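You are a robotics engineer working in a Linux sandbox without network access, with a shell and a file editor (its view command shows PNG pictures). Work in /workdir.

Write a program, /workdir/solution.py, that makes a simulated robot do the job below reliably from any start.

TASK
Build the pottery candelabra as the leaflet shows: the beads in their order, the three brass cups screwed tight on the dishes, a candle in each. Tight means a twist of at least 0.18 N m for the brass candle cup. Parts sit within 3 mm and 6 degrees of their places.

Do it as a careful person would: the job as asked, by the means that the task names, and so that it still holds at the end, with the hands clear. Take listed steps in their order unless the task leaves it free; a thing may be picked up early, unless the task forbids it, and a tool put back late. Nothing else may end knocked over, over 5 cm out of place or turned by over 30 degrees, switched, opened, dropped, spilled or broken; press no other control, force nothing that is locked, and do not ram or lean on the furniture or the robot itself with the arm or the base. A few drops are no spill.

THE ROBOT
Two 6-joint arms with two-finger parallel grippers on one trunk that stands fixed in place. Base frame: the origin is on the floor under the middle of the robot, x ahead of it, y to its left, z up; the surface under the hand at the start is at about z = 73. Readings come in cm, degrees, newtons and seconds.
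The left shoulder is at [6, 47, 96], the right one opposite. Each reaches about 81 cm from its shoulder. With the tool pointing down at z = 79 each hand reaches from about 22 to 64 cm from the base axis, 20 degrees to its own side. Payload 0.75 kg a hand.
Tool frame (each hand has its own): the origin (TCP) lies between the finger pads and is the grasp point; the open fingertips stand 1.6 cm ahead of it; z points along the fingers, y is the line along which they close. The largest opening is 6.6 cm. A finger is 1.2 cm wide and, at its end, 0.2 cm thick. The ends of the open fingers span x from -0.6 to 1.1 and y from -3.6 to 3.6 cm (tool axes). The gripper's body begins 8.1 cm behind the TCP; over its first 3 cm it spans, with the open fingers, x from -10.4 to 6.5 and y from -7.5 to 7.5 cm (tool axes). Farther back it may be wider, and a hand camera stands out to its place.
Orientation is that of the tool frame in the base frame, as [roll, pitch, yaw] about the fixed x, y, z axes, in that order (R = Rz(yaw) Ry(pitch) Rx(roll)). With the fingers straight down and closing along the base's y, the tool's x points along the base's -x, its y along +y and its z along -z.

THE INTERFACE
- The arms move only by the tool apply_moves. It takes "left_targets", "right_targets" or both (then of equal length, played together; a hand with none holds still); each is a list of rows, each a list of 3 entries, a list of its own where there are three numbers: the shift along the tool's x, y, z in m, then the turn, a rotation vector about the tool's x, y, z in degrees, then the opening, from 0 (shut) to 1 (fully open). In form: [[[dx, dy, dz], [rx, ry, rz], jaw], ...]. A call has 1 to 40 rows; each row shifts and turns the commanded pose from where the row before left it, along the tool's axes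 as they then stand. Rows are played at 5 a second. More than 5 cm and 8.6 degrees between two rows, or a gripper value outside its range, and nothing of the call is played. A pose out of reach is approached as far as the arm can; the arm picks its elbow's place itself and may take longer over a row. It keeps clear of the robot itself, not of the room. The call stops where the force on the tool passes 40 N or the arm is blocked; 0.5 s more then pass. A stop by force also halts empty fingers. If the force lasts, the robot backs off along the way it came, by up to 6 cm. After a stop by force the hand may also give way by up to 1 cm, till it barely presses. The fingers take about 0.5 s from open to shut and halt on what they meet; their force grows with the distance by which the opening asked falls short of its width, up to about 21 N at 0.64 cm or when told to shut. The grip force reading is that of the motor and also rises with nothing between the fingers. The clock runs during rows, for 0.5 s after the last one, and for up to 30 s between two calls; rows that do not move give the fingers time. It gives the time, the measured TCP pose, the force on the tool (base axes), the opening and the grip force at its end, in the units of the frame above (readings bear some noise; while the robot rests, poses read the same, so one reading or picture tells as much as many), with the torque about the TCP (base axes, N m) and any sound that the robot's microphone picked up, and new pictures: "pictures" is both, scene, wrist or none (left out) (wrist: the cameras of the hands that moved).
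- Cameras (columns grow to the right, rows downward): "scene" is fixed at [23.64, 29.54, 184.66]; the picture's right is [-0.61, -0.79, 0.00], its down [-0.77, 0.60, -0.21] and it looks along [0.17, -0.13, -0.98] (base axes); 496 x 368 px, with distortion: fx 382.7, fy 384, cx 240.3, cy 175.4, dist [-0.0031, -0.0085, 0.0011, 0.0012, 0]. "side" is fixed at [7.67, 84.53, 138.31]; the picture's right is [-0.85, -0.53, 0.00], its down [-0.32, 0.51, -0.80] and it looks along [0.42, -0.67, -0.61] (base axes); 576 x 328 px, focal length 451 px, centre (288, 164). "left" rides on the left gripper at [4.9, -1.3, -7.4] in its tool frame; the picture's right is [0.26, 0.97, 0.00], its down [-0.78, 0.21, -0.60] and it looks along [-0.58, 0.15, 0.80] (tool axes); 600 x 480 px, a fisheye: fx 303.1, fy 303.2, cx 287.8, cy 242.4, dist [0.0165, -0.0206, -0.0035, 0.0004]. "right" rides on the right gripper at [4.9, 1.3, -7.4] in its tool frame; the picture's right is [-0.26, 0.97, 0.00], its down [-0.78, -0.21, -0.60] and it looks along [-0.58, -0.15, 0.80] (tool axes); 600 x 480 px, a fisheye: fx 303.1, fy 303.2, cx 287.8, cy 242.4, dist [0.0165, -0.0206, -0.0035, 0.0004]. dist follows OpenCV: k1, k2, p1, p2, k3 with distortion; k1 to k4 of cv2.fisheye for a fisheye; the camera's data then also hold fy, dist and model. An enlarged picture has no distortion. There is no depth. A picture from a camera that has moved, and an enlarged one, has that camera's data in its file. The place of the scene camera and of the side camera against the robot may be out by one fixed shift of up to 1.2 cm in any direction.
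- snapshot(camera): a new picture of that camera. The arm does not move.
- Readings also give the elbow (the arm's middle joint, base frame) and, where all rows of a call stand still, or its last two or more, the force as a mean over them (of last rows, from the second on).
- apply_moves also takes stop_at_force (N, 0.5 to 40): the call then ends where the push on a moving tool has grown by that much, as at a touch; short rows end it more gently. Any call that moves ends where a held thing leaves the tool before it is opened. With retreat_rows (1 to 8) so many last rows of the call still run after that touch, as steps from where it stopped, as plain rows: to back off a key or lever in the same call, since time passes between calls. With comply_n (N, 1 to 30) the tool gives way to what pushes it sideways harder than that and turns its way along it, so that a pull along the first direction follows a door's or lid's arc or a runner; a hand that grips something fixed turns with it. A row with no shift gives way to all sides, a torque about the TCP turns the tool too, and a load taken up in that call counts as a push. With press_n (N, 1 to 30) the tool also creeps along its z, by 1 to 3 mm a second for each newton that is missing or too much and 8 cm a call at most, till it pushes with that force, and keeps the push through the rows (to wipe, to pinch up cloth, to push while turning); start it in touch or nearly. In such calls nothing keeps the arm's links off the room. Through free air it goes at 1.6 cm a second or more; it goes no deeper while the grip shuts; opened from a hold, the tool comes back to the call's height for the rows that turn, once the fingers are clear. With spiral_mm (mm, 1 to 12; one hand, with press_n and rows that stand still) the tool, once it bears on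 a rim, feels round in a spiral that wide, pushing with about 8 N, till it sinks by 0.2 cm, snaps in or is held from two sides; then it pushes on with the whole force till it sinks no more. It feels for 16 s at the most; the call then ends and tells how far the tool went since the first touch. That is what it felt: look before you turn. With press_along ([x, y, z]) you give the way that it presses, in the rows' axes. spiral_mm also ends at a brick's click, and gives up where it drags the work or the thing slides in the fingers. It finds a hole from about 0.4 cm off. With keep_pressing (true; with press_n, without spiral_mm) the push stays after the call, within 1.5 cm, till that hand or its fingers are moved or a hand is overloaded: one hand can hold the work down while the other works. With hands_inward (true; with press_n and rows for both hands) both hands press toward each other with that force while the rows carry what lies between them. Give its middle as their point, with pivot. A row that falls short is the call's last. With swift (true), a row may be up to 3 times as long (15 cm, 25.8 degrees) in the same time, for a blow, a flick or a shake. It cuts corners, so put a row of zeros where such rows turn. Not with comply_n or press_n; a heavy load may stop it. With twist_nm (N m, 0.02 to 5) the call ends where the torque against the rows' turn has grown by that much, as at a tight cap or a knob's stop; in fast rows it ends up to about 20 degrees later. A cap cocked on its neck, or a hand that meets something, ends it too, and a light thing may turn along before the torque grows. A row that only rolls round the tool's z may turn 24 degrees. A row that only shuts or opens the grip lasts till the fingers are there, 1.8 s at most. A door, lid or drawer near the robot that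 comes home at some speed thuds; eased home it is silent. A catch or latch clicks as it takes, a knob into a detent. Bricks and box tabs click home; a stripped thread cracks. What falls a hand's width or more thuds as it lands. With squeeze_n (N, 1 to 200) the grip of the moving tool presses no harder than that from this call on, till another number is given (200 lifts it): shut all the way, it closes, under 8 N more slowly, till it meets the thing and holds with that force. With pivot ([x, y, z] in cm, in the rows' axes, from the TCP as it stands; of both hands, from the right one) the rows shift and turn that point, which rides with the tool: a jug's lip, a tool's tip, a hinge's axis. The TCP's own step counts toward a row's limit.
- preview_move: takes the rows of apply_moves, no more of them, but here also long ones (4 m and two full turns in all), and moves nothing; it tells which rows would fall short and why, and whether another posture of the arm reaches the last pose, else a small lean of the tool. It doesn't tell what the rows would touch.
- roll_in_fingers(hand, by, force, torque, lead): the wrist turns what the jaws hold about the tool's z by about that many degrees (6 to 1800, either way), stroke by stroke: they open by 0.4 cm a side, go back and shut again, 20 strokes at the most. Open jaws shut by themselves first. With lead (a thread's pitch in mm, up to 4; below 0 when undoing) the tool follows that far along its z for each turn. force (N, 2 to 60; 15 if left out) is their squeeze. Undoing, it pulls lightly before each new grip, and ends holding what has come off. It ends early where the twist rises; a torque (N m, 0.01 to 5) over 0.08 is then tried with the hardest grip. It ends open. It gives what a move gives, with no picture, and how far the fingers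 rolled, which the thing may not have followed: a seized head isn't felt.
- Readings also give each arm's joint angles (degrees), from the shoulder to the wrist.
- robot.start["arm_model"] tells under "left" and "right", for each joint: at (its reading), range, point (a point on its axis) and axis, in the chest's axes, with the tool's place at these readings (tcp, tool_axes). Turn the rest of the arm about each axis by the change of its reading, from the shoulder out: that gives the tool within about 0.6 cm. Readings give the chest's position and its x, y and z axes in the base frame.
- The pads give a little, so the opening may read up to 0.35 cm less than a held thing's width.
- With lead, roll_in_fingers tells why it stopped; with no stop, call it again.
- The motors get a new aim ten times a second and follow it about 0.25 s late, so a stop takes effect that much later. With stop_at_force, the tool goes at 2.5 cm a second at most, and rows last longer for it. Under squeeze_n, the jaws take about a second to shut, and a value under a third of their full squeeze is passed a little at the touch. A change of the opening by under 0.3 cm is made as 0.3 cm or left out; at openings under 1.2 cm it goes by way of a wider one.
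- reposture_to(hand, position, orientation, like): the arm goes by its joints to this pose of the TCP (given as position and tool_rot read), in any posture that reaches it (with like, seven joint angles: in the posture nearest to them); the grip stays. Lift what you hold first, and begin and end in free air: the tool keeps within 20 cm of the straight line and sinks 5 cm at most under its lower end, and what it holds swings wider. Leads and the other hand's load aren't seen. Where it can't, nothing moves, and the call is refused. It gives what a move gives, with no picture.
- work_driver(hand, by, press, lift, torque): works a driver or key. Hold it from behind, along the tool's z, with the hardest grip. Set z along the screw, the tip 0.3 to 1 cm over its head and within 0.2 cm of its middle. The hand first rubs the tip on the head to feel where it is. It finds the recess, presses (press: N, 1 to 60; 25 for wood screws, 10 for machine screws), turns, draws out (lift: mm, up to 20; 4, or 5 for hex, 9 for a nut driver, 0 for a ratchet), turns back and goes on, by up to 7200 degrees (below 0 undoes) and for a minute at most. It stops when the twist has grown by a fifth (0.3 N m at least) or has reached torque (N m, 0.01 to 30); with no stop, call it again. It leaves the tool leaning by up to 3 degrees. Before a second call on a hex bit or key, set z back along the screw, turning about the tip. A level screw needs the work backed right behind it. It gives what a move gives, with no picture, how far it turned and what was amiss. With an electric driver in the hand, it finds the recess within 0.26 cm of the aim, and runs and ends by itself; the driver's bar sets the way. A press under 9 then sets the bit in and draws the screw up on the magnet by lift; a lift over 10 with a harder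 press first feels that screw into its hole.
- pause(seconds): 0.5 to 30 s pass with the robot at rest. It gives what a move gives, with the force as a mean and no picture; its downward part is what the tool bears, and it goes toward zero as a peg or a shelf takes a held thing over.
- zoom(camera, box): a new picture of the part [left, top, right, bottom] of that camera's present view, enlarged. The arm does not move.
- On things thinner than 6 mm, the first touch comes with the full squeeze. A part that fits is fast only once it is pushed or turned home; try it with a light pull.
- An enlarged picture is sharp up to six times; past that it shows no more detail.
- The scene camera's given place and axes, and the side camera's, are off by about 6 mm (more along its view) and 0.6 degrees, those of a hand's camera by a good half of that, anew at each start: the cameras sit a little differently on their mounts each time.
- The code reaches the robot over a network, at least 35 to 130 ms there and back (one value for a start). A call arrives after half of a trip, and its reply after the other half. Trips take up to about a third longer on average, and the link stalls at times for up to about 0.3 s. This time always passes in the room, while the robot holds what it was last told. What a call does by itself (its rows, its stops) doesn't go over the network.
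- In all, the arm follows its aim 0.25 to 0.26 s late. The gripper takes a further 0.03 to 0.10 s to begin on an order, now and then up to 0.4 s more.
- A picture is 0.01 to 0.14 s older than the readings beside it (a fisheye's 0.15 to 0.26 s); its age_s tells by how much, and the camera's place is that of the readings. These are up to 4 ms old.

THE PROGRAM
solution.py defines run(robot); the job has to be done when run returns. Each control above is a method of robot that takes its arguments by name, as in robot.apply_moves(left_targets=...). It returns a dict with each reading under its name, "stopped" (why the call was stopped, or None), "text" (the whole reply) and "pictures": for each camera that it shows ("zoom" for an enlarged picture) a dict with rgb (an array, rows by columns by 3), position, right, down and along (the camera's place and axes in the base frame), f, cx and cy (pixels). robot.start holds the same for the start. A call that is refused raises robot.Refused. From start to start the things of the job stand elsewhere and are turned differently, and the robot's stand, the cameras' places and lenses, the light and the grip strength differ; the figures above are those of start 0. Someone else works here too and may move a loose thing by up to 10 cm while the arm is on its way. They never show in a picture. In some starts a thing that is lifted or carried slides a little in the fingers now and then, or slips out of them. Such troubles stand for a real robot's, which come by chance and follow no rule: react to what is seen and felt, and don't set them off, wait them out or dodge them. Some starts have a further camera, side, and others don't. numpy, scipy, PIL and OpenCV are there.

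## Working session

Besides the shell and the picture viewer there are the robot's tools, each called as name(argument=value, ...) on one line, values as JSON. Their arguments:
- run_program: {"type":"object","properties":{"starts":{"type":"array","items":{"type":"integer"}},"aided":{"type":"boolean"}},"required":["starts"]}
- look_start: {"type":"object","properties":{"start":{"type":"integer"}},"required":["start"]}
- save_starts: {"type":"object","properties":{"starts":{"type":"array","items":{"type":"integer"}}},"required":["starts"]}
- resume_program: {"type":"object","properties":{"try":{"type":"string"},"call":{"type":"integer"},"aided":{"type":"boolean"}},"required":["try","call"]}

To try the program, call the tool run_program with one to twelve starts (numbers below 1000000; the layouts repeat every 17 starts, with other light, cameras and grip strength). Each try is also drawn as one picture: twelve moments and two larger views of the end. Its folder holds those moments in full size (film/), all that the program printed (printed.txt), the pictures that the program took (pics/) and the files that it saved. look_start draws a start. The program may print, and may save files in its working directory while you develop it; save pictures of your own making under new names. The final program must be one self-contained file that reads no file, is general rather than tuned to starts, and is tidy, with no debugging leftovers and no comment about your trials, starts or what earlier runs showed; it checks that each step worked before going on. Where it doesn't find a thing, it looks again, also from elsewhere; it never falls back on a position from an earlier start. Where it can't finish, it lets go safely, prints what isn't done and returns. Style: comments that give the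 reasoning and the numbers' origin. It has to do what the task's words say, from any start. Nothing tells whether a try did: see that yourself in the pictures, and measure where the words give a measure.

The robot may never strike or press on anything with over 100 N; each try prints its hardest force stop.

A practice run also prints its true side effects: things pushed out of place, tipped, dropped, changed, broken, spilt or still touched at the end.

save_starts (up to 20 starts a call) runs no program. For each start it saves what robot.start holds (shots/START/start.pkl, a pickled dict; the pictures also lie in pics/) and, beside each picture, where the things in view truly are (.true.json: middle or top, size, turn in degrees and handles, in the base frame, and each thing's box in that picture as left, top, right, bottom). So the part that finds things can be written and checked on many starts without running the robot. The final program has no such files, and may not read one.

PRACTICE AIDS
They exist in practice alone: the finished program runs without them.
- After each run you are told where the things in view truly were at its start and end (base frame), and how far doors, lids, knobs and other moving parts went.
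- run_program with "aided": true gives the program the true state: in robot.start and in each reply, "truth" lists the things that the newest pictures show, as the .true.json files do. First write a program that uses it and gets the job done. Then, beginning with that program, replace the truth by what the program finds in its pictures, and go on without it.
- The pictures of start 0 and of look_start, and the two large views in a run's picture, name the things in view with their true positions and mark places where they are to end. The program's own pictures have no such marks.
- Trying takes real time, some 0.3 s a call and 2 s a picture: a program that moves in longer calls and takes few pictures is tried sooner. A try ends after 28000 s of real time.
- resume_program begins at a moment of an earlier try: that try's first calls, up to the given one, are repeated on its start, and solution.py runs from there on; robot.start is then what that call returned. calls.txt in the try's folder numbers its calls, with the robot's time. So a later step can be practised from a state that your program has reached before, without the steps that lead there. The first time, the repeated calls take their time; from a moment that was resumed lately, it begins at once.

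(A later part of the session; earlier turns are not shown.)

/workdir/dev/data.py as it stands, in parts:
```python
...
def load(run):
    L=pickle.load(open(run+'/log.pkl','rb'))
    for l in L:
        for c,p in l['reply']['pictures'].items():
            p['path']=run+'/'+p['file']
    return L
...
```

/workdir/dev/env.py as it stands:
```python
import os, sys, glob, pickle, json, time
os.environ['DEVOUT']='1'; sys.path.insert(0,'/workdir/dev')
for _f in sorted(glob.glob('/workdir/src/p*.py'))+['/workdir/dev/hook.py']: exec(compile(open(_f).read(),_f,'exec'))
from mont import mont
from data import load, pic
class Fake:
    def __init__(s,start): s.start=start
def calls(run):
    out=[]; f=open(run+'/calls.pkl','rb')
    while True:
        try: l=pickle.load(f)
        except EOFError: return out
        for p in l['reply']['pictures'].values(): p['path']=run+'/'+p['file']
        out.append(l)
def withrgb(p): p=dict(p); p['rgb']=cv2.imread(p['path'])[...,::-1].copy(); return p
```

View /workdir/start0/pics/000_side.png

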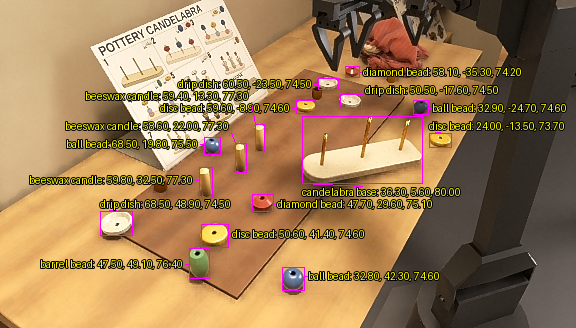

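```bash
cd /workdir && ls runs; ls runs/016_start2 | head -40; cat dev/mont.py dev/data.py; python -c "
import json
T=json.load(open('shots/0/pics/000_scene.true.json'))
print(T.keys())
for t in T['things']: print(t)
"
```

```text
002_start0
003_start0
004_start0
005_start17
005_start22
005_start26
005_start29
005_start30
005_start32
006_start13
007_start1
007_start14
007_start16
009_start0
009_start1
010_start6
010_start9
011_start6
011_start9
012_start9
013_start26
014_start26
015_start26
016_start2
calls.pkl
calls.txt
debug.txt
film
film.png
im_0000_left.png
im_0000_right.png
im_0000_scene.png
im_0000_side.png
im_0003_zoom.png
im_0004_zoom.png
im_0005_zoom.png
im_0006_zoom.png
im_0007_zoom.png
im_0008_zoom.png
im_0009_zoom.png
im_0010_zoom.png
im_0011_zoom.png
im_0012_scene.png
im_0013_left.png
im_0014_left.png
im_0015_left.png
im_0016_left.png
im_0017_left.png
im_0019_left.png
im_0022_left.png
im_0023_scene.png
im_0025_scene.png
ov_0013_base.jpg
ov_0014_base.jpg
ov_0015_base.jpg
ov_0016_base.jpg
ov_0017_base.jpg
ov_0019_base.jpg
pics
printed.txt
solution.py
state_0021.pkl
import sys,cv2,numpy as np
def mont(ims,cols=3,w=660,h=None,out='v/m.png'):
    ims=[cv2.imread(i) if isinstance(i,str) else i for i in ims]
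    if h is None: h=int(max(i.shape[0]*w/i.shape[1] for i in ims))
    g=[]
    for i in ims:
        if i.ndim==2: i=cv2.cvtColor(i.astype(np.uint8),cv2.COLOR_GRAY2BGR)
        s=min(w/i.shape[1],h/i.shape[0]); i=cv2.resize(i,None,fx=s,fy=s,interpolation=cv2.INTER_CUBIC if s>1 else cv2.INTER_AREA)
        o=np.zeros((h,w,3),np.uint8); i=i[:h,:w]; o[:i.shape[0],:i.shape[1]]=i; g.append(o)
    while len(g)%cols: g.append(np.zeros_like(g[0]))
    cv2.imwrite(out,np.vstack([np.hstack(g[k:k+cols]) for k in range(0,len(g),cols)]))
if __name__=='__main__': mont(sys.argv[3:],int(sys.argv[1]),int(sys.argv[2]))
import pickle,cv2,numpy as np,glob
def load(run):
    L=pickle.load(open(run+'/log.pkl','rb'))
    for l in L:
        for c,p in l['reply']['pictures'].items():
            p['path']=run+'/'+p['file']
    return L
def pic(l):
    p=dict(list(l['reply']['pictures'].values())[0]); p['rgb']=cv2.imread(p['path'])[...,::-1].copy(); return p
dict_keys(['time_s', 'things'])
{'name': 'candelabra base', 'centre': [36.3, 5.6, 80.0], 'size': [28.4, 8.8, 12.9], 'yaw': 51.0, 'tilt': 3, 'foot_top_z': [72.8, 87.2], 'box': [253, 160, 329, 192]}
{'name': 'diamond bead', 'centre': [47.7, 29.6, 75.1], 'size': [4.2, 4.2, 2.4], 'yaw': 99.0, 'tilt': 0, 'foot_top_z': [73.9, 76.3], 'box': [185, 189, 198, 204]}
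{'name': 'ball bead', 'centre': [32.9, -24.7, 74.6], 'size': [3.8, 3.8, 3.2], 'yaw': -77.0, 'tilt': 0, 'foot_top_z': [73.0, 76.2], 'box': [360, 120, 373, 132]}
{'name': 'disc bead', 'centre': [50.6, 41.4, 74.6], 'size': [5.0, 5.0, 1.4], 'yaw': -59.0, 'tilt': 0, 'foot_top_z': [73.9, 75.3], 'box': [144, 205, 163, 222]}
{'name': 'drip dish', 'centre': [50.5, -17.6, 74.5], 'size': [5.8, 5.8, 1.3], 'yaw': 66.0, 'tilt': 0, 'foot_top_z': [73.9, 75.2], 'box': [301, 86, 321, 105]}
{'name': 'beeswax candle', 'centre': [58.6, 22.0, 77.3], 'size': [2.0, 2.0, 6.8], 'yaw': 146.0, 'tilt': 0, 'foot_top_z': [73.9, 80.7], 'box': [185, 144, 195, 156]}
{'name': 'ball bead', 'centre': [32.8, 42.3, 74.6], 'size': [3.8, 3.8, 3.2], 'yaw': -167.0, 'tilt': 180, 'foot_top_z': [73.0, 76.2], 'box': [180, 259, 194, 273]}
{'name': 'disc bead', 'centre': [59.6, -8.9, 74.6], 'size': [5.0, 5.0, 1.4], 'yaw': 114.0, 'tilt': 0, 'foot_top_z': [73.9, 75.3], 'box': [262, 82, 278, 98]}
{'name': 'barrel bead', 'centre': [47.5, 49.1, 76.4], 'size': [3.3, 3.3, 5.0], 'yaw': 17.0, 'tilt': 0, 'foot_top_z': [73.9, 78.9], 'box': [128, 232, 143, 245]}
{'name': 'drip dish', 'centre': [60.5, -23.5, 74.5], 'size': [5.8, 5.8, 1.3], 'yaw': -90.0, 'tilt': 0, 'foot_top_z': [73.9, 75.2], 'box': [296, 52, 314, 71]}
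{'name': 'beeswax candle', 'centre': [59.4, 13.3, 77.3], 'size': [2.0, 2.0, 6.8], 'yaw': -156.0, 'tilt': 0, 'foot_top_z': [73.9, 80.7], 'box': [208, 123, 216, 131]}
{'name': 'diamond bead', 'centre': [58.1, -35.3, 74.2], 'size': [4.2, 4.2, 2.4], 'yaw': 105.0, 'tilt': 0, 'foot_top_z': [73.0, 75.4], 'box': [331, 40, 344, 54]}
{'name': 'ball bead', 'centre': [68.5, 19.8, 75.5], 'size': [3.8, 3.8, 3.2], 'yaw': -30.0, 'tilt': 0, 'foot_top_z': [73.9, 77.1], 'box': [171, 116, 183, 128]}
{'name': 'disc bead', 'centre': [24.0, -13.5, 73.7], 'size': [5.0, 5.0, 1.4], 'yaw': -58.0, 'tilt': 0, 'foot_top_z': [73.0, 74.4], 'box': [348, 162, 366, 180]}
{'name': 'drip dish', 'centre': [68.5, 48.9, 74.5], 'size': [5.8, 5.8, 1.3], 'yaw': -1.0, 'tilt': 0, 'foot_top_z': [73.9, 75.2], 'box': [88, 171, 108, 191]}
{'name': 'beeswax candle', 'centre': [59.8, 32.5, 77.3], 'size': [2.0, 2.0, 6.8], 'yaw': 62.0, 'tilt': 0, 'foot_top_z': [73.9, 80.7], 'box': [153, 163, 164, 175]}
```

```bash
cd /workdir && python dev/t18.py
```

```text
[0 0s] base in map 0.88 51
17 t 0.7 0.8 7.8 off [0.4 0.3] max err 0.4 {'diamond': '0.85 0.81', 'ball': '0.86 0.78 0.77', 'barrel': '0.82', 'disc': '0.80 0.79 0.78', 'dish': '0.88 0.86 0.85', 'cup': '0.79 0.79 0.76', 'candle': '0.89 0.85 0.80'}
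[0 0s] base in map 0.80 117
22 t 0.8 0.8 5.4 off [-0.4 -0. ] max err 1.3 {'diamond': '0.85 0.79', 'ball': '0.82 0.77 0.76', 'barrel': '0.89L', 'disc': '0.79 0.76 0.75', 'dish': '0.90 0.86 0.85', 'cup': '0.83 0.81 0.69', 'candle': '0.84 0.80 0.80'}
[0 0s] base in map 0.85 81
26 t 0.5 0.7 6.6 off [0.64 1.38] max err 1.3 {'diamond': '0.83 0.82', 'ball': '0.84 0.83 0.82', 'barrel': '0.83', 'disc': '0.80 0.78 0.74', 'dish': '0.85 0.85 0.83', 'cup': '0.81 0.80 0.78 0.44L', 'candle': '0.84 0.82 0.81 0.50L 0.45L'}
[0 0s] base in map 0.83 138
29 t 0.5 0.7 6.0 off [ 1.71 -0.31] max err 1.0 {'diamond': '0.83 0.80', 'ball': '0.83 0.83 0.81', 'barrel': '0.79', 'disc': '0.79 0.77 0.77', 'dish': '0.87 0.86 0.67', 'cup': '0.85L 0.83 0.78', 'candle': '0.79 0.78 0.77'}
[0 0s] base in map 0.85 144
30 t 0.6 0.7 5.9 off [-0.53 -0.7 ] max err 0.8 {'diamond': '0.82 0.77', 'ball': '0.81 0.76 0.75', 'barrel': '0.84', 'disc': '0.79 0.78 0.75', 'dish': '0.84 0.84 0.80', 'cup': '0.82 0.66 0.59', 'candle': '0.69 0.68 0.67'}
[0 0s] base in map 0.83 90
32 t 0.6 0.7 4.3 off [ 1.25 -0.36] max err 1.2 {'diamond': '0.83 0.71', 'ball': '0.85 0.83 0.72', 'barrel': '0.81', 'disc': '0.88 0.86 0.81', 'dish': '0.90 0.90 0.86', 'cup': '0.83 0.83 0.75', 'candle': '0.81 0.81 0.78'}
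[0 0s] base in map 0.84 84
1 t 0.6 0.9 7.5 off [-1.65  0.9 ] max err 0.5 {'diamond': '0.84 0.69', 'ball': '0.79 0.78 0.77', 'barrel': '0.79', 'disc': '0.80 0.76 0.72', 'dish': '0.89 0.87 0.78', 'cup': '0.83 0.83 0.68', 'candle': '0.78 0.78 0.74'}
[0 0s] base in map 0.74 0
14 t 0.6 0.8 5.3 off [-0.1   0.87] max err 0.9 {'diamond': '0.85 0.84', 'ball': '0.86 0.83 0.76', 'barrel': '0.83', 'disc': '0.84 0.84 0.83', 'dish': '0.86 0.85 0.73', 'cup': '0.80 0.79 0.69L', 'candle': '0.83 0.81 0.78'}
[0 0s] base in map 0.88 96
16 t 0.6 0.7 9.4 off [-0.57  2.15] max err 0.6 {'diamond': '0.84 0.79', 'ball': '0.81 0.80 0.76', 'barrel': '0.73', 'disc': '0.80 0.74 0.71', 'dish': '0.79 0.79 0.76', 'cup': '0.80 0.78 0.61', 'candle': '0.73 0.72 0.70'}
```

View /workdir/v/m.png

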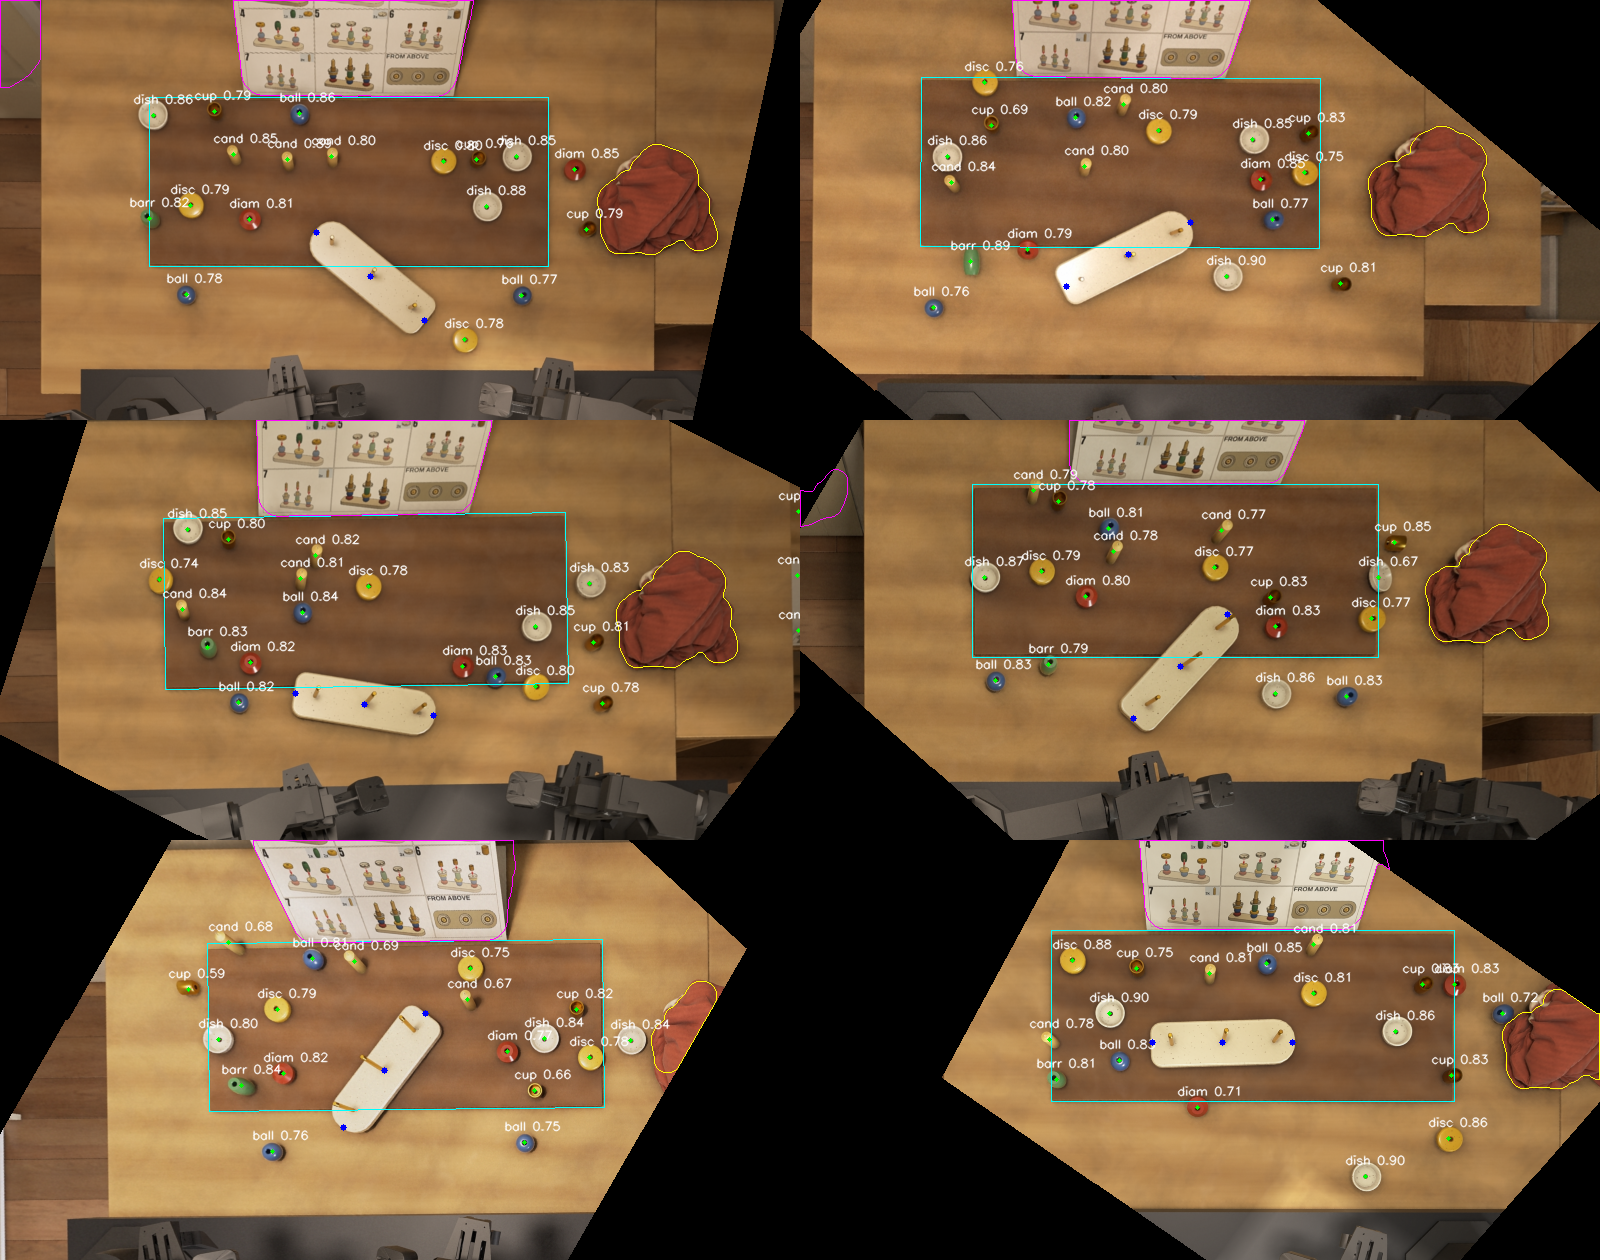

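```bash
cd /workdir && python - <<'E'
import json,numpy as np
for s in range(17):
    T=json.load(open(f'shots/{s}/pics/000_scene.true.json'))['things']
    b=T[0]
    out=[]
    for t in T[1:]:
        c=np.array(t['centre']); d=min(np.hypot(c[0]-6,c[1]-47),np.hypot(c[0]-6,c[1]+47))
        tl=t['tilt'] if t['tilt']<=90 else 180-t['tilt']
        if d>58 or tl>8: out.append('%s(%.0f,%.0f) d%.0f%s'%(t['name'][:4],c[0],c[1],d,' T%d'%t['tilt'] if tl>8 else ''))
    print(s,b['centre'],b['yaw'],b['tilt'],'|',' '.join(out))
E
cat runs/013_start26/debug.txt | head -120
```

```text
0 [36.3, 5.6, 80.0] 51.0 3 | bees(59,22) d58 disc(60,-9) d66 drip(60,-24) d59 bees(59,13) d63 ball(68,20) d68 drip(68,49) d63
1 [49.8, 1.6, 80.3] -96.0 0 | bees(62,4) d71 disc(68,-14) d70 bees(60,-3) d69 diam(57,-41) d52 T31 ball(63,8) d69 drip(71,27) d68 bees(69,34) d64
2 [48.0, 0.0, 80.3] -90.0 0 | bees(68,9) d73 disc(58,-3) d68 drip(62,-29) d59 ball(62,8) d68 drip(73,27) d70 T19 bees(61,28) d58
3 [44.1, 2.2, 80.2] -5.0 1 | diam(36,20) d40 T13 disc(67,29) d64 bees(60,15) d62 disc(60,-15) d63 bees(58,-8) d65 ball(65,11) d69 drip(69,37) d64 bees(64,23) d63
4 [49.6, 2.6, 80.3] 177.0 0 | bees(60,22) d59 bees(68,-11) d72 ball(67,20) d67 drip(67,32) d63 bees(70,43) d64
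5 [41.5, 14.3, 80.1] -63.0 4 | diam(43,34) d39 T38 disc(76,42) d70 drip(65,-11) d69 bees(71,15) d72 disc(67,8) d72 barr(40,45) d34 T90 bees(59,22) d58 diam(57,-13) d62 ball(69,24) d67 disc(59,-22) d58
6 [48.0, 10.0, 80.3] -90.0 0 | diam(38,15) d45 T29 disc(61,11) d66 drip(61,-27) d58 bees(70,13) d72 ball(62,20) d62 drip(66,48) d60
7 [48.0, -10.0, 80.3] -90.0 0 | diam(38,-8) d50 T35 bees(69,7) d75 disc(56,1) d68 bees(58,-16) d60 ball(64,-12) d68 drip(59,20) d60
8 [42.9, 6.9, 80.1] 166.0 3 | bees(65,-7) d71 disc(63,13) d66 bees(62,-1) d73 ball(72,26) d70 drip(68,44) d62 bees(77,37) d71
9 [34.5, 5.7, 79.9] -100.0 3 | disc(60,46) d54 T21 bees(63,15) d66 disc(58,4) d67 bees(59,18) d60 disc(38,-28) d37 T17 drip(70,40) d64
10 [43.2, -10.2, 80.3] 84.0 0 | disc(69,31) d65 T19 bees(64,8) d70 disc(66,-24) d65 barr(36,28) d35 T90 ball(65,-14) d68 bees(60,22) d59
11 [48.0, 0.0, 80.3] -90.0 0 | diam(38,2) d55 T28 drip(37,-29) d36 T13 bees(62,-6) d69 disc(58,-17) d60 bees(61,4) d70 ball(57,-1) d69 drip(66,39) d61
12 [41.0, 4.2, 80.0] -43.0 3 | drip(59,-35) d54 T25 bees(63,18) d64 disc(61,-3) d71 bees(67,-3) d75 ball(68,18) d68 bees(75,34) d70
13 [46.3, 3.6, 80.3] 142.0 0 | bees(67,8) d72 disc(67,-14) d69 bees(60,-14) d63 ball(69,18) d69 bees(72,33) d67
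14 [41.1, 14.6, 80.2] 0.0 1 | disc(65,49) d59 drip(50,-31) d47 T20 bees(66,2) d75 disc(59,3) d69 drip(62,-24) d60 bees(54,-12) d60 diam(60,-13) d63 ball(65,12) d69 bees(67,37) d62
15 [50.1, -4.1, 80.3] -88.0 0 | diam(38,1) d56 T27 ball(56,-59) d51 T54 disc(66,26) d64 bees(63,-2) d73 disc(60,-22) d59 bees(69,-22) d68 ball(66,-13) d69
16 [43.5, 0.7, 80.3] -83.0 0 | bees(54,7) d62 disc(57,1) d69 ball(62,11) d67 drip(56,41) d50 T19
[11 3s] base in map 0.85 81
[13 18s] camera left [ 0.11 -0.13 -0.4 ] [ 0.05 -0.03 -0.05] [np.float64(0.98), np.float64(0.97)]
[13 18s] sight left score 0.92 len 118 doubt 3.62 [ 0.5   0.96  0.41  5.3  -4.24 -5.86]
[14 22s] sight left score 0.94 len 105 doubt 0.26 [-0.18  0.19 -0.19  0.36  0.46  0.12]
[15 25s] sight left score 0.88 len 122 doubt 0.64 [ 0.35 -0.1  -0.7   0.49 -0.77  0.25]
[16 29s] sight left score 0.90 len 131 doubt 0.21 [ 0.27  0.15  0.03  0.27 -0.49  0.22]
[17 32s] sight left score 0.88 len 129 doubt 0.22 [ 0.11 -0.06  0.07 -0.08 -0.18  0.03]
[19 36s] camera right [-0.42  0.08  0.43] [-0.07 -0.01  0.03] [np.float64(0.95), np.float64(0.97)]
[19 36s] sight right score 0.85 len 120 doubt 3.25 [-0.47  0.53  0.36 -0.54 -0.96  2.74]
[20 41s] sight right score 0.88 len 137 doubt 0.24 [ 0.15  0.01 -0.05  0.26 -0.33 -0.14]
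[21 44s] sight right score 0.83 len 126 doubt 0.30 [ 0.12 -0.   -0.04 -0.02 -0.18  0.05]
[22 48s] sight right score 0.84 len 125 doubt 0.20 [-0.13 -0.12 -0.03 -0.33  0.19 -0.1 ]
[23 50s] sight right score 0.93 len 115 doubt 0.22 [-0.05  0.01 -0.01 -0.05  0.09  0.01]
[24 52s] ===== diamond [ 43.12 -14.13  75.12]
[25 56s] part diamond 0.86 [-0.75 -0.22 -0.33] [0.12 0.26 0.01]
[27 59s] at grasp [-0.09 -0.02 -0.2 ]
[28 60s] gap 4.0 33.3 [ 0.03  0.03 -0.05]
[29 62s] inhand 0.81 [ 0.18 -0.02  0.64] [ 0.02  0.03 -0.1 ] [-0.91  0.05  0.33] gap 4.0
[30 65s] inhand 0.81 [ 0.18 -0.01  0.64] [-0.    0.01 -0.  ] [-0.38 -0.1   0.14] gap 4.0
[30 65s] sight right score 0.90 len 65 doubt 0.22 [-0.01  0.01  0.06  0.   -0.03  0.06]
[31 67s] inhand 0.80 [ 0.18 -0.02  0.65] [-0.   -0.01  0.  ] [ 0.23  0.02 -0.08] gap 4.0
[31 67s] sight right score 0.84 len 52 doubt 0.20 [-0.01 -0.05  0.08 -0.03  0.01  0.01]
[37 72s] settle 5 0.11
[37 72s] above [ 0.01 -0.1   0.24]
[38 74s] entered [-0.02  0.05 -0.63] [0.1, 0.7, 1.2]
[39 76s] down [ 0.08  0.12 -8.22] -8.1 [-2.4, -2.9, 0.6]
[41 80s] sight right score 0.84 len 134 doubt 0.35 [-0.05  0.02  0.01  0.01 -0.1   0.18]
[41 80s] ===== ball [ 40.94 -20.63  75.48]
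[42 84s] part ball 0.79 [-0.9  -0.14 -0.3 ] [0.29 0.88 0.05]
[44 88s] at grasp [ 0.05 -0.09  0.06]
[45 89s] gap 3.64 33.0 [ 0.12 -0.02  0.02]
[46 90s] inhand 0.86 [ 0.28 -0.02  0.94] [-0.08 -0.12  0.  ] [ 0.07  0.74 -0.03] gap 3.64
[47 94s] inhand 0.77 [ 0.27 -0.03  0.95] [-0.01 -0.    0.01] [-0.02 -0.13  0.01] gap 3.64
[47 94s] sight right score 0.82 len 107 doubt 0.22 [ 0.05 -0.05 -0.   -0.09 -0.04  0.03]
[48 97s] inhand 0.79 [ 0.29 -0.03  0.94] [ 0.01 -0.01 -0.01] [ 0.21 -0.11 -0.08] gap 3.64
[48 97s] sight right score 0.78 len 89 doubt 0.20 [ 0.02 -0.06 -0.01 -0.17 -0.05  0.1 ]
[54 102s] settle 5 0.25
[54 102s] above [-0.19  0.15  0.52]
[55 104s] entered [-0.06  0.01 -0.6 ] [0.1, 1.3, 0.5]
[56 106s] down [-0.1   0.1  -5.58] -5.699999999999999 [0.7, 0.9, 1.6]
[58 110s] sight right score 0.84 len 127 doubt 0.36 [ 0.02  0.03  0.03  0.18 -0.16 -0.09]
[58 110s] ===== disc [ 39.49 -29.33  73.69]
[59 114s] part disc 0.55 [-1.32  0.25  0.13] [ 0.25 -0.18  0.05]
[61 117s] at grasp [0.11 0.29 0.23]
[62 119s] gap 4.8 33.2 [ 0.18  0.36 -0.  ]
[63 120s] inhand 0.46 [ 0.45 -0.03  1.48] [0.01 0.28 0.08] [ 0.06 -2.88 -0.01] gap 4.8
[64 125s] inhand 0.65 [ 0.43 -0.02  1.11] [-0.02  0.02 -0.37] [-1.56 -8.89  0.52] gap 4.8
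[64 125s] sight right score 0.79 len 87 doubt 0.22 [-0.   -0.01 -0.    0.04  0.01 -0.03]
[65 127s] inhand 0.84 [ 0.43 -0.03  1.09] [-0.   -0.01 -0.02] [-0.27 -4.89  0.2 ] gap 4.8
[65 127s] sight right score 0.81 len 70 doubt 0.20 [-0.01 -0.02  0.05  0.02  0.13  0.03]
[70 132s] settle 4 0.05
[70 132s] above [-0.03 -0.04  0.32]
[71 133s] entered [ 0.04  0.05 -0.87] [0.2, 0.3, 2.0]
[72 134s] down [-0.02 -0.01 -2.62] -2.5 [0.6, 0.4, 0.5]
[74 138s] sight right score 0.83 len 130 doubt 0.35 [-0.04  0.07 -0.    0.17  0.15 -0.15]
[74 138s] ===== dish [ 51.29 -28.99  74.43]
[75 142s] part dish 0.73 [-1.38 -0.29 -0.13] [ 0.24  0.11 -0.02]
[77 145s] at grasp [-0.09  0.08 -0.02]
[78 147s] gap 5.6 32.6 [0.21 0.11 0.04]
[79 148s] inhand 0.77 [0.39 0.01 1.23] [ 0.06  0.12 -0.11] [-0.71  0.41  0.26] gap 5.6
[80 152s] inhand 0.70 [0.38 0.01 1.24] [-0.   -0.    0.01] [ 0.15 -0.14 -0.05] gap 5.6
[80 152s] sight right score 0.78 len 82 doubt 0.22 [-0.04 -0.16 -0.09 -0.27  0.02 -0.04]
[81 154s] inhand 0.69 [0.39 0.01 1.23] [ 0.01 -0.   -0.01] [-0.06  0.11  0.02] gap 5.6
[81 154s] sight right score 0.80 len 81 doubt 0.20 [ 0.03  0.03  0.06 -0.01 -0.01  0.06]
[83 157s] settle 1 0.03
[83 157s] above [-0.01 -0.    0.39]
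[84 158s] entered [ 0.07  0.01 -0.56] [0.6, 0.8, 1.5]
[85 159s] down [ 0.08  0.03 -1.11] -1.0999999999999996 [-0.9, -2.4, 0.4]
[87 162s] sight right score 0.73 len 176 doubt 0.35 [-0.01  0.08 -0.01  0.04 -0.08  0.16]
[87 162s] checkpoint
[87 162s] ===== cup
[88 168s] part cup 0.75 [-1.72  0.38  0.17] [-0.16 -0.43  0.01]
[90 171s] at grasp [ 0.08 -0.03 -0.11]
[91 172s] gap 2.72 32.7 [ 0.02 -0.05 -0.04]
[92 174s] inhand 0.69 [ 0.03 -0.    1.07] [-0.04 -0.04  0.18] [0.11 0.07 0.  ] gap 2.72
[92 174s] checkpoint
[93 178s] inhand 0.76 [-0.01 -0.01  1.11] [-0.04 -0.01  0.04] [ 0.05 -0.64 -0.  ] gap 2.72
[93 178s] sight right score 0.72 len 80 doubt 0.21 [-0.01 -0.06 -0.01  0.03 -0.   -0.15]
[94 180s] inhand 0.74 [-0.   -0.01  1.1 ] [ 0.01  0.   -0.01] [0.09 0.25 0.  ] gap 2.72
[94 180s] sight right score 0.79 len 65 doubt 0.19 [-0.   -0.06 -0.02 -0.02  0.02 -0.07]
[98 184s] settle 3 0.06
[98 184s] above [-0.04  0.02  0.28]
[98 184s] checkpoint
[99 186s] z 0 [-0.    0.    0.01] [-0.2, -0.6, 2.1]
[100 187s] z -0.2 [-0.04  0.02 -0.02] [0.0, -1.3, 2.7]
[101 188s] z -0.4 [-0.04  0.02 -0.39] [-0.4, -2.3, 3.1]
[102 190s] z -0.6 [-0.04  0.03 -0.4 ] [-1.4, -2.6, 6.1]
[102 190s] checkpoint
[103 190s] inhand 0.78 [-0.   -0.01  1.1 ] [-0.  0. -0.] [ 0.15 -0.77 -0.01] gap 2.72
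[103 190s] sight right score 0.65 len 85 doubt 0.18 [ 0.01 -0.01 -0.01  0.01 -0.09 -0.18]
```

```bash
cd /workdir && cat runs/014_start26/debug.txt | cut -c1-200; echo; cat runs/015_start26/debug.txt | cut -c1-220; cat runs/016_start2/debug.txt | cut -c1-250 | tail -12
```

```text
[0 0s] [-0.03  0.03  2.17] [58.03 34.96 78.31 -1.94 65.16  1.81]
[1 213s] [-0.09  0.01  2.27] [57.96 36.07 76.07 -1.58 67.96  0.98] 6.44 [-1.5, -1.7, 0.2] [-0.04, 0.0, 0.03] None | ['fingers rolled: 180.0\nstrokes: 3']
[2 213s] [('cande', [34.5, 5.7, 79.9], -100.0), ('ball ', [32.8, -4.2, 79.2], -37.0), ('drip ', [32.5, -4.3, 82.8], 34.0), ('diamo', [33.0, -4.2, 76.4], -18.0), ('disc ', [32.6, -4.3, 81.5], -44.0)]
[3 240s] [0.14 0.65 1.82] [ 57.78  35.96  77.2   -3.29  66.15 -28.3 ] 4.0 [1.9, -0.2, 1.3] [-0.06, -0.11, -0.01] the grip shut on nothing | ['fingers rolled: 150.0\nstrokes: 2\nstopped: the grip shut 
[4 240s] [('cande', [34.5, 5.7, 79.9], -100.0), ('ball ', [32.8, -4.2, 79.2], -37.0), ('drip ', [32.4, -4.2, 82.9], 42.0), ('diamo', [33.0, -4.2, 76.4], -18.0), ('disc ', [32.7, -4.3, 81.6], -40.0)]

[0 0s] [-0.03  0.03  2.17] [58.03 34.96 78.31 -1.94 65.16  1.81] [-0.   -0.01  1.1 ]
[1 191s] roll 48 [-0.01  0.05  2.15] q6 49.1 gap 2.72 [-1.7, -2.9, 7.8] [0.09, -0.08, 0.06] None
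[2 192s] roll 48 [-0.02  0.07  2.13] q6 97.0 gap 2.72 [-0.5, -2.1, 9.2] [0.01, 0.01, 0.05] None
[3 194s] roll 48 [-0.    0.06  2.11] q6 145.1 gap 2.72 [-1.5, -0.6, 6.4] [0.03, -0.03, 0.05] None
[4 194s] inhand 0.70 [-0.02 -0.01  1.08] [-0.02 -0.   -0.02] [-0.73  0.18 -0.01] gap 2.72
[6 200s] roll -265.45131370928596 [ 0.33 -0.03  1.65] q6 -119.3 gap 3.6 [-2.2, -2.1, 0.1] [0.04, -0.01, -0.02] None
[7 200s] cup 0.7297546924467724 [ 0.02 -0.02 -0.44]
[10 204s] roll 48 [ 0.08 -0.08  1.61] q6 -72.5 gap 2.72 [-0.3, 0.1, -0.3] [0.12, -0.09, 0.06] None
[11 206s] roll 48 [0.01 0.02 1.62] q6 -24.1 gap 2.72 [-0.1, 1.8, -0.3] [0.04, 0.03, 0.03] None
[12 207s] roll 48 [0.03 0.05 1.62] q6 23.7 gap 2.72 [0.1, 0.5, 1.9] [0.17, -0.05, 0.07] None
[13 209s] roll 48 [0.15 0.05 1.58] q6 71.4 gap 2.72 [0.1, -0.1, 0.9] [0.19, -0.09, 0.07] None
[14 210s] roll 48 [0.29 0.13 1.53] q6 119.5 gap 2.72 [-0.6, -2.1, 2.8] [0.12, -0.13, 0.08] None
[15 212s] roll 48 [0.32 0.02 1.51] q6 167.9 gap 2.72 [-1.4, -1.2, 4.1] [0.1, 0.07, 0.05] None
[16 212s] inhand 0.53 [-0.12 -0.03  1.06] [-0.12 -0.02 -0.04] [-1.21  2.35  0.01] gap 2.72
[18 216s] roll -288.03124933923107 [0.29 0.09 1.45] q6 -119.2 gap 3.6 [-0.9, 0.4, 0.6] [0.02, 0.02, -0.04] None
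[19 216s] cup 0.6789290437340918 [ 0.17 -0.01 -0.56]
[22 220s] roll 48 [0.25 0.03 1.43] q6 -72.4 gap 2.72 [-0.9, -1.3, 1.0] [0.1, 0.02, 0.04] None
[23 222s] roll 48 [0.25 0.02 1.41] q6 -24.6 gap 2.72 [-1.7, -1.3, -0.4] [0.07, -0.09, 0.06] None
[24 223s] roll 48 [ 0.24 -0.03  1.4 ] q6 23.7 gap 2.72 [-0.8, -0.4, 0.7] [0.13, 0.15, 0.04] None
[25 225s] roll 48 [ 0.22 -0.01  1.37] q6 71.5 gap 2.72 [-1.0, -0.4, 0.0] [0.18, 0.0, 0.05] None
[26 226s] roll 48 [0.24 0.05 1.33] q6 119.5 gap 2.72 [-1.6, -1.1, 1.5] [0.12, -0.08, 0.04] None
[27 228s] roll 48 [0.23 0.03 1.32] q6 167.6 gap 2.72 [-0.8, -0.1, -0.1] [0.09, 0.06, 0.06] None
[28 228s] inhand 0.53 [-0.15 -0.03  0.85] [-0.14 -0.02 -0.25] [ 0.52 -1.67 -0.01] gap 2.72
[30 232s] roll -287.9015385628268 [0.25 0.04 1.31] q6 -119.1 gap 3.6 [-0.4, -1.5, 1.1] [0.02, 0.02, -0.05] None
[31 232s] cup 0.4211250672966997 [ 0.16 -0.02 -0.48]
[34 236s] roll 48 [0.24 0.03 1.27] q6 -72.1 gap 2.72 [-1.1, -0.9, 1.2] [0.16, -0.04, 0.03] None
[35 238s] roll 48 [0.25 0.02 1.25] q6 -24.5 gap 2.68 [0.1, -0.7, 0.5] [0.01, 0.13, 0.02] None
[36 239s] roll 48 [0.28 0.03 1.21] q6 23.7 gap 2.64 [-1.5, -1.6, -0.1] [0.03, -0.01, 0.03] None
[37 240s] roll 48 [ 0.23 -0.03  1.17] q6 71.5 gap 2.64 [0.4, 0.1, -0.1] [0.29, -0.01, 0.08] None
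[38 242s] roll 48 [0.25 0.01 1.13] q6 119.5 gap 2.64 [-0.3, -0.9, 0.0] [0.15, -0.08, 0.04] None
[39 243s] roll 48 [ 0.25 -0.01  1.12] q6 167.8 gap 2.64 [-0.8, 1.0, 0.3] [0.05, 0.08, 0.02] None
[40 243s] inhand 0.48 [-0.17 -0.03  0.74] [-0.17 -0.02 -0.36] [ 0.32 -1.81 -0.01] gap 2.64
[42 252s] roll -287.9462061369992 [0.26 0.01 1.16] q6 -119.2 gap 3.64 [-0.2, 0.7, 2.2] [-0.01, -0.03, -0.02] None
[43 252s] cup 0.3384205014787737 [ 0.14 -0.07 -0.68]
[46 257s] roll 48 [0.23 0.   1.1 ] q6 -72.3 gap 2.68 [-1.7, -0.4, 1.1] [0.27, -0.08, 0.07] None
[47 258s] roll 48 [0.24 0.02 1.08] q6 -24.7 gap 2.68 [-0.8, -0.8, 0.7] [0.09, -0.08, 0.35] None
[48 260s] roll 48 [ 0.53 -0.32  1.08] q6 23.1 gap 2.64 [-4.7, -6.1, 9.0] [0.05, 0.06, 0.34] None
[49 261s] roll 48 [ 0.22 -0.5   1.05] q6 71.1 gap 2.64 [-2.9, -0.8, 0.9] [0.28, 0.01, 0.36] None
[50 262s] roll 48 [-0.09 -0.43  1.04] q6 118.9 gap 2.6 [2.4, 4.1, 0.3] [-0.06, 0.08, 0.4] None
[51 264s] roll 48 [-0.01 -0.16  1.04] q6 166.6 gap 2.56 [0.0, 2.3, -0.4] [0.09, 0.01, 0.66] None
[52 264s] inhand 0.31 [0.12 0.01 1.25] [0.12 0.02 0.15] [ 0.25 -0.95 -0.01] gap 2.56
[54 269s] roll -288.08553638670253 [0.42 0.01 1.04] q6 -119.2 gap 3.48 [-1.4, -0.8, 2.8] [-0.09, 0.08, -0.11] None
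[55 269s] cup 0.26161911660811765 [ 0.13 -0.04 -0.63]
[58 273s] roll 48 [0.47 0.49 1.02] q6 -109.8 gap 2.64 [2.1, 2.0, -0.2] [-0.03, -0.07, -0.33] stopped in row 3 (right hand): the torque grew by the amount asked; the commanded pose is now the measured one
[59 273s] inhand 0.29 [0.09 0.01 0.82] [ 0.09  0.02 -0.28] [0.53 3.38 0.04] gap 2.64
[14 19s] sight left score 0.92 len 98 doubt 0.25 [-0.16 -0.11  0.06 -0.24  0.44 -0.06]
[15 22s] sight left score 0.87 len 112 doubt 0.52 [ 0.23 -0.05 -0.02  0.19 -0.52  0.3 ]
[16 25s] sight left score 0.87 len 115 doubt 0.21 [ 0.05  0.17 -0.13  0.43 -0.06  0.11]
[17 28s] sight left score 0.85 len 127 doubt 0.21 [ 0.07  0.01  0.04  0.02 -0.1  -0.02]
[19 34s] sight left score 0.82 len 85 doubt 0.19 [ 0.01  0.08  0.05  0.07 -0.17  0.2 ]
[21 38s] gap 0.76 [-4.6, 3.3, 2.0]
[21 38s] checkpoint
[22 40s] lifted [-0.45  0.58  0.03] [4.8, -5.6, -12.1] [-0.15, -0.02, 0.0] None
[23 40s] {'name': 'candelabra base', 'centre': [47.5, 0.6, 80.4], 'size': [28.4, 8.8, 12.9], 'yaw': -89.0, 'tilt': 0, 'foot_top_z': [73.9, 86.8]}
[24 45s] moved [-0.62  0.72 -1.78] [3.0, -3.6, -13.1] [-0.01, 0.04, -0.02] None
[25 45s] {'name': 'candelabra base', 'centre': [30.5, 4.1, 81.5], 'size': [28.4, 8.8, 12.9], 'yaw': -120.0, 'tilt': 1, 'foot_top_z': [74.7, 88.2]}
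[26 47s] down [-0.2  -0.26 -3.45] [-8.4, 13.9, 15.2] [0.2, 0.13, 0.0] None
```

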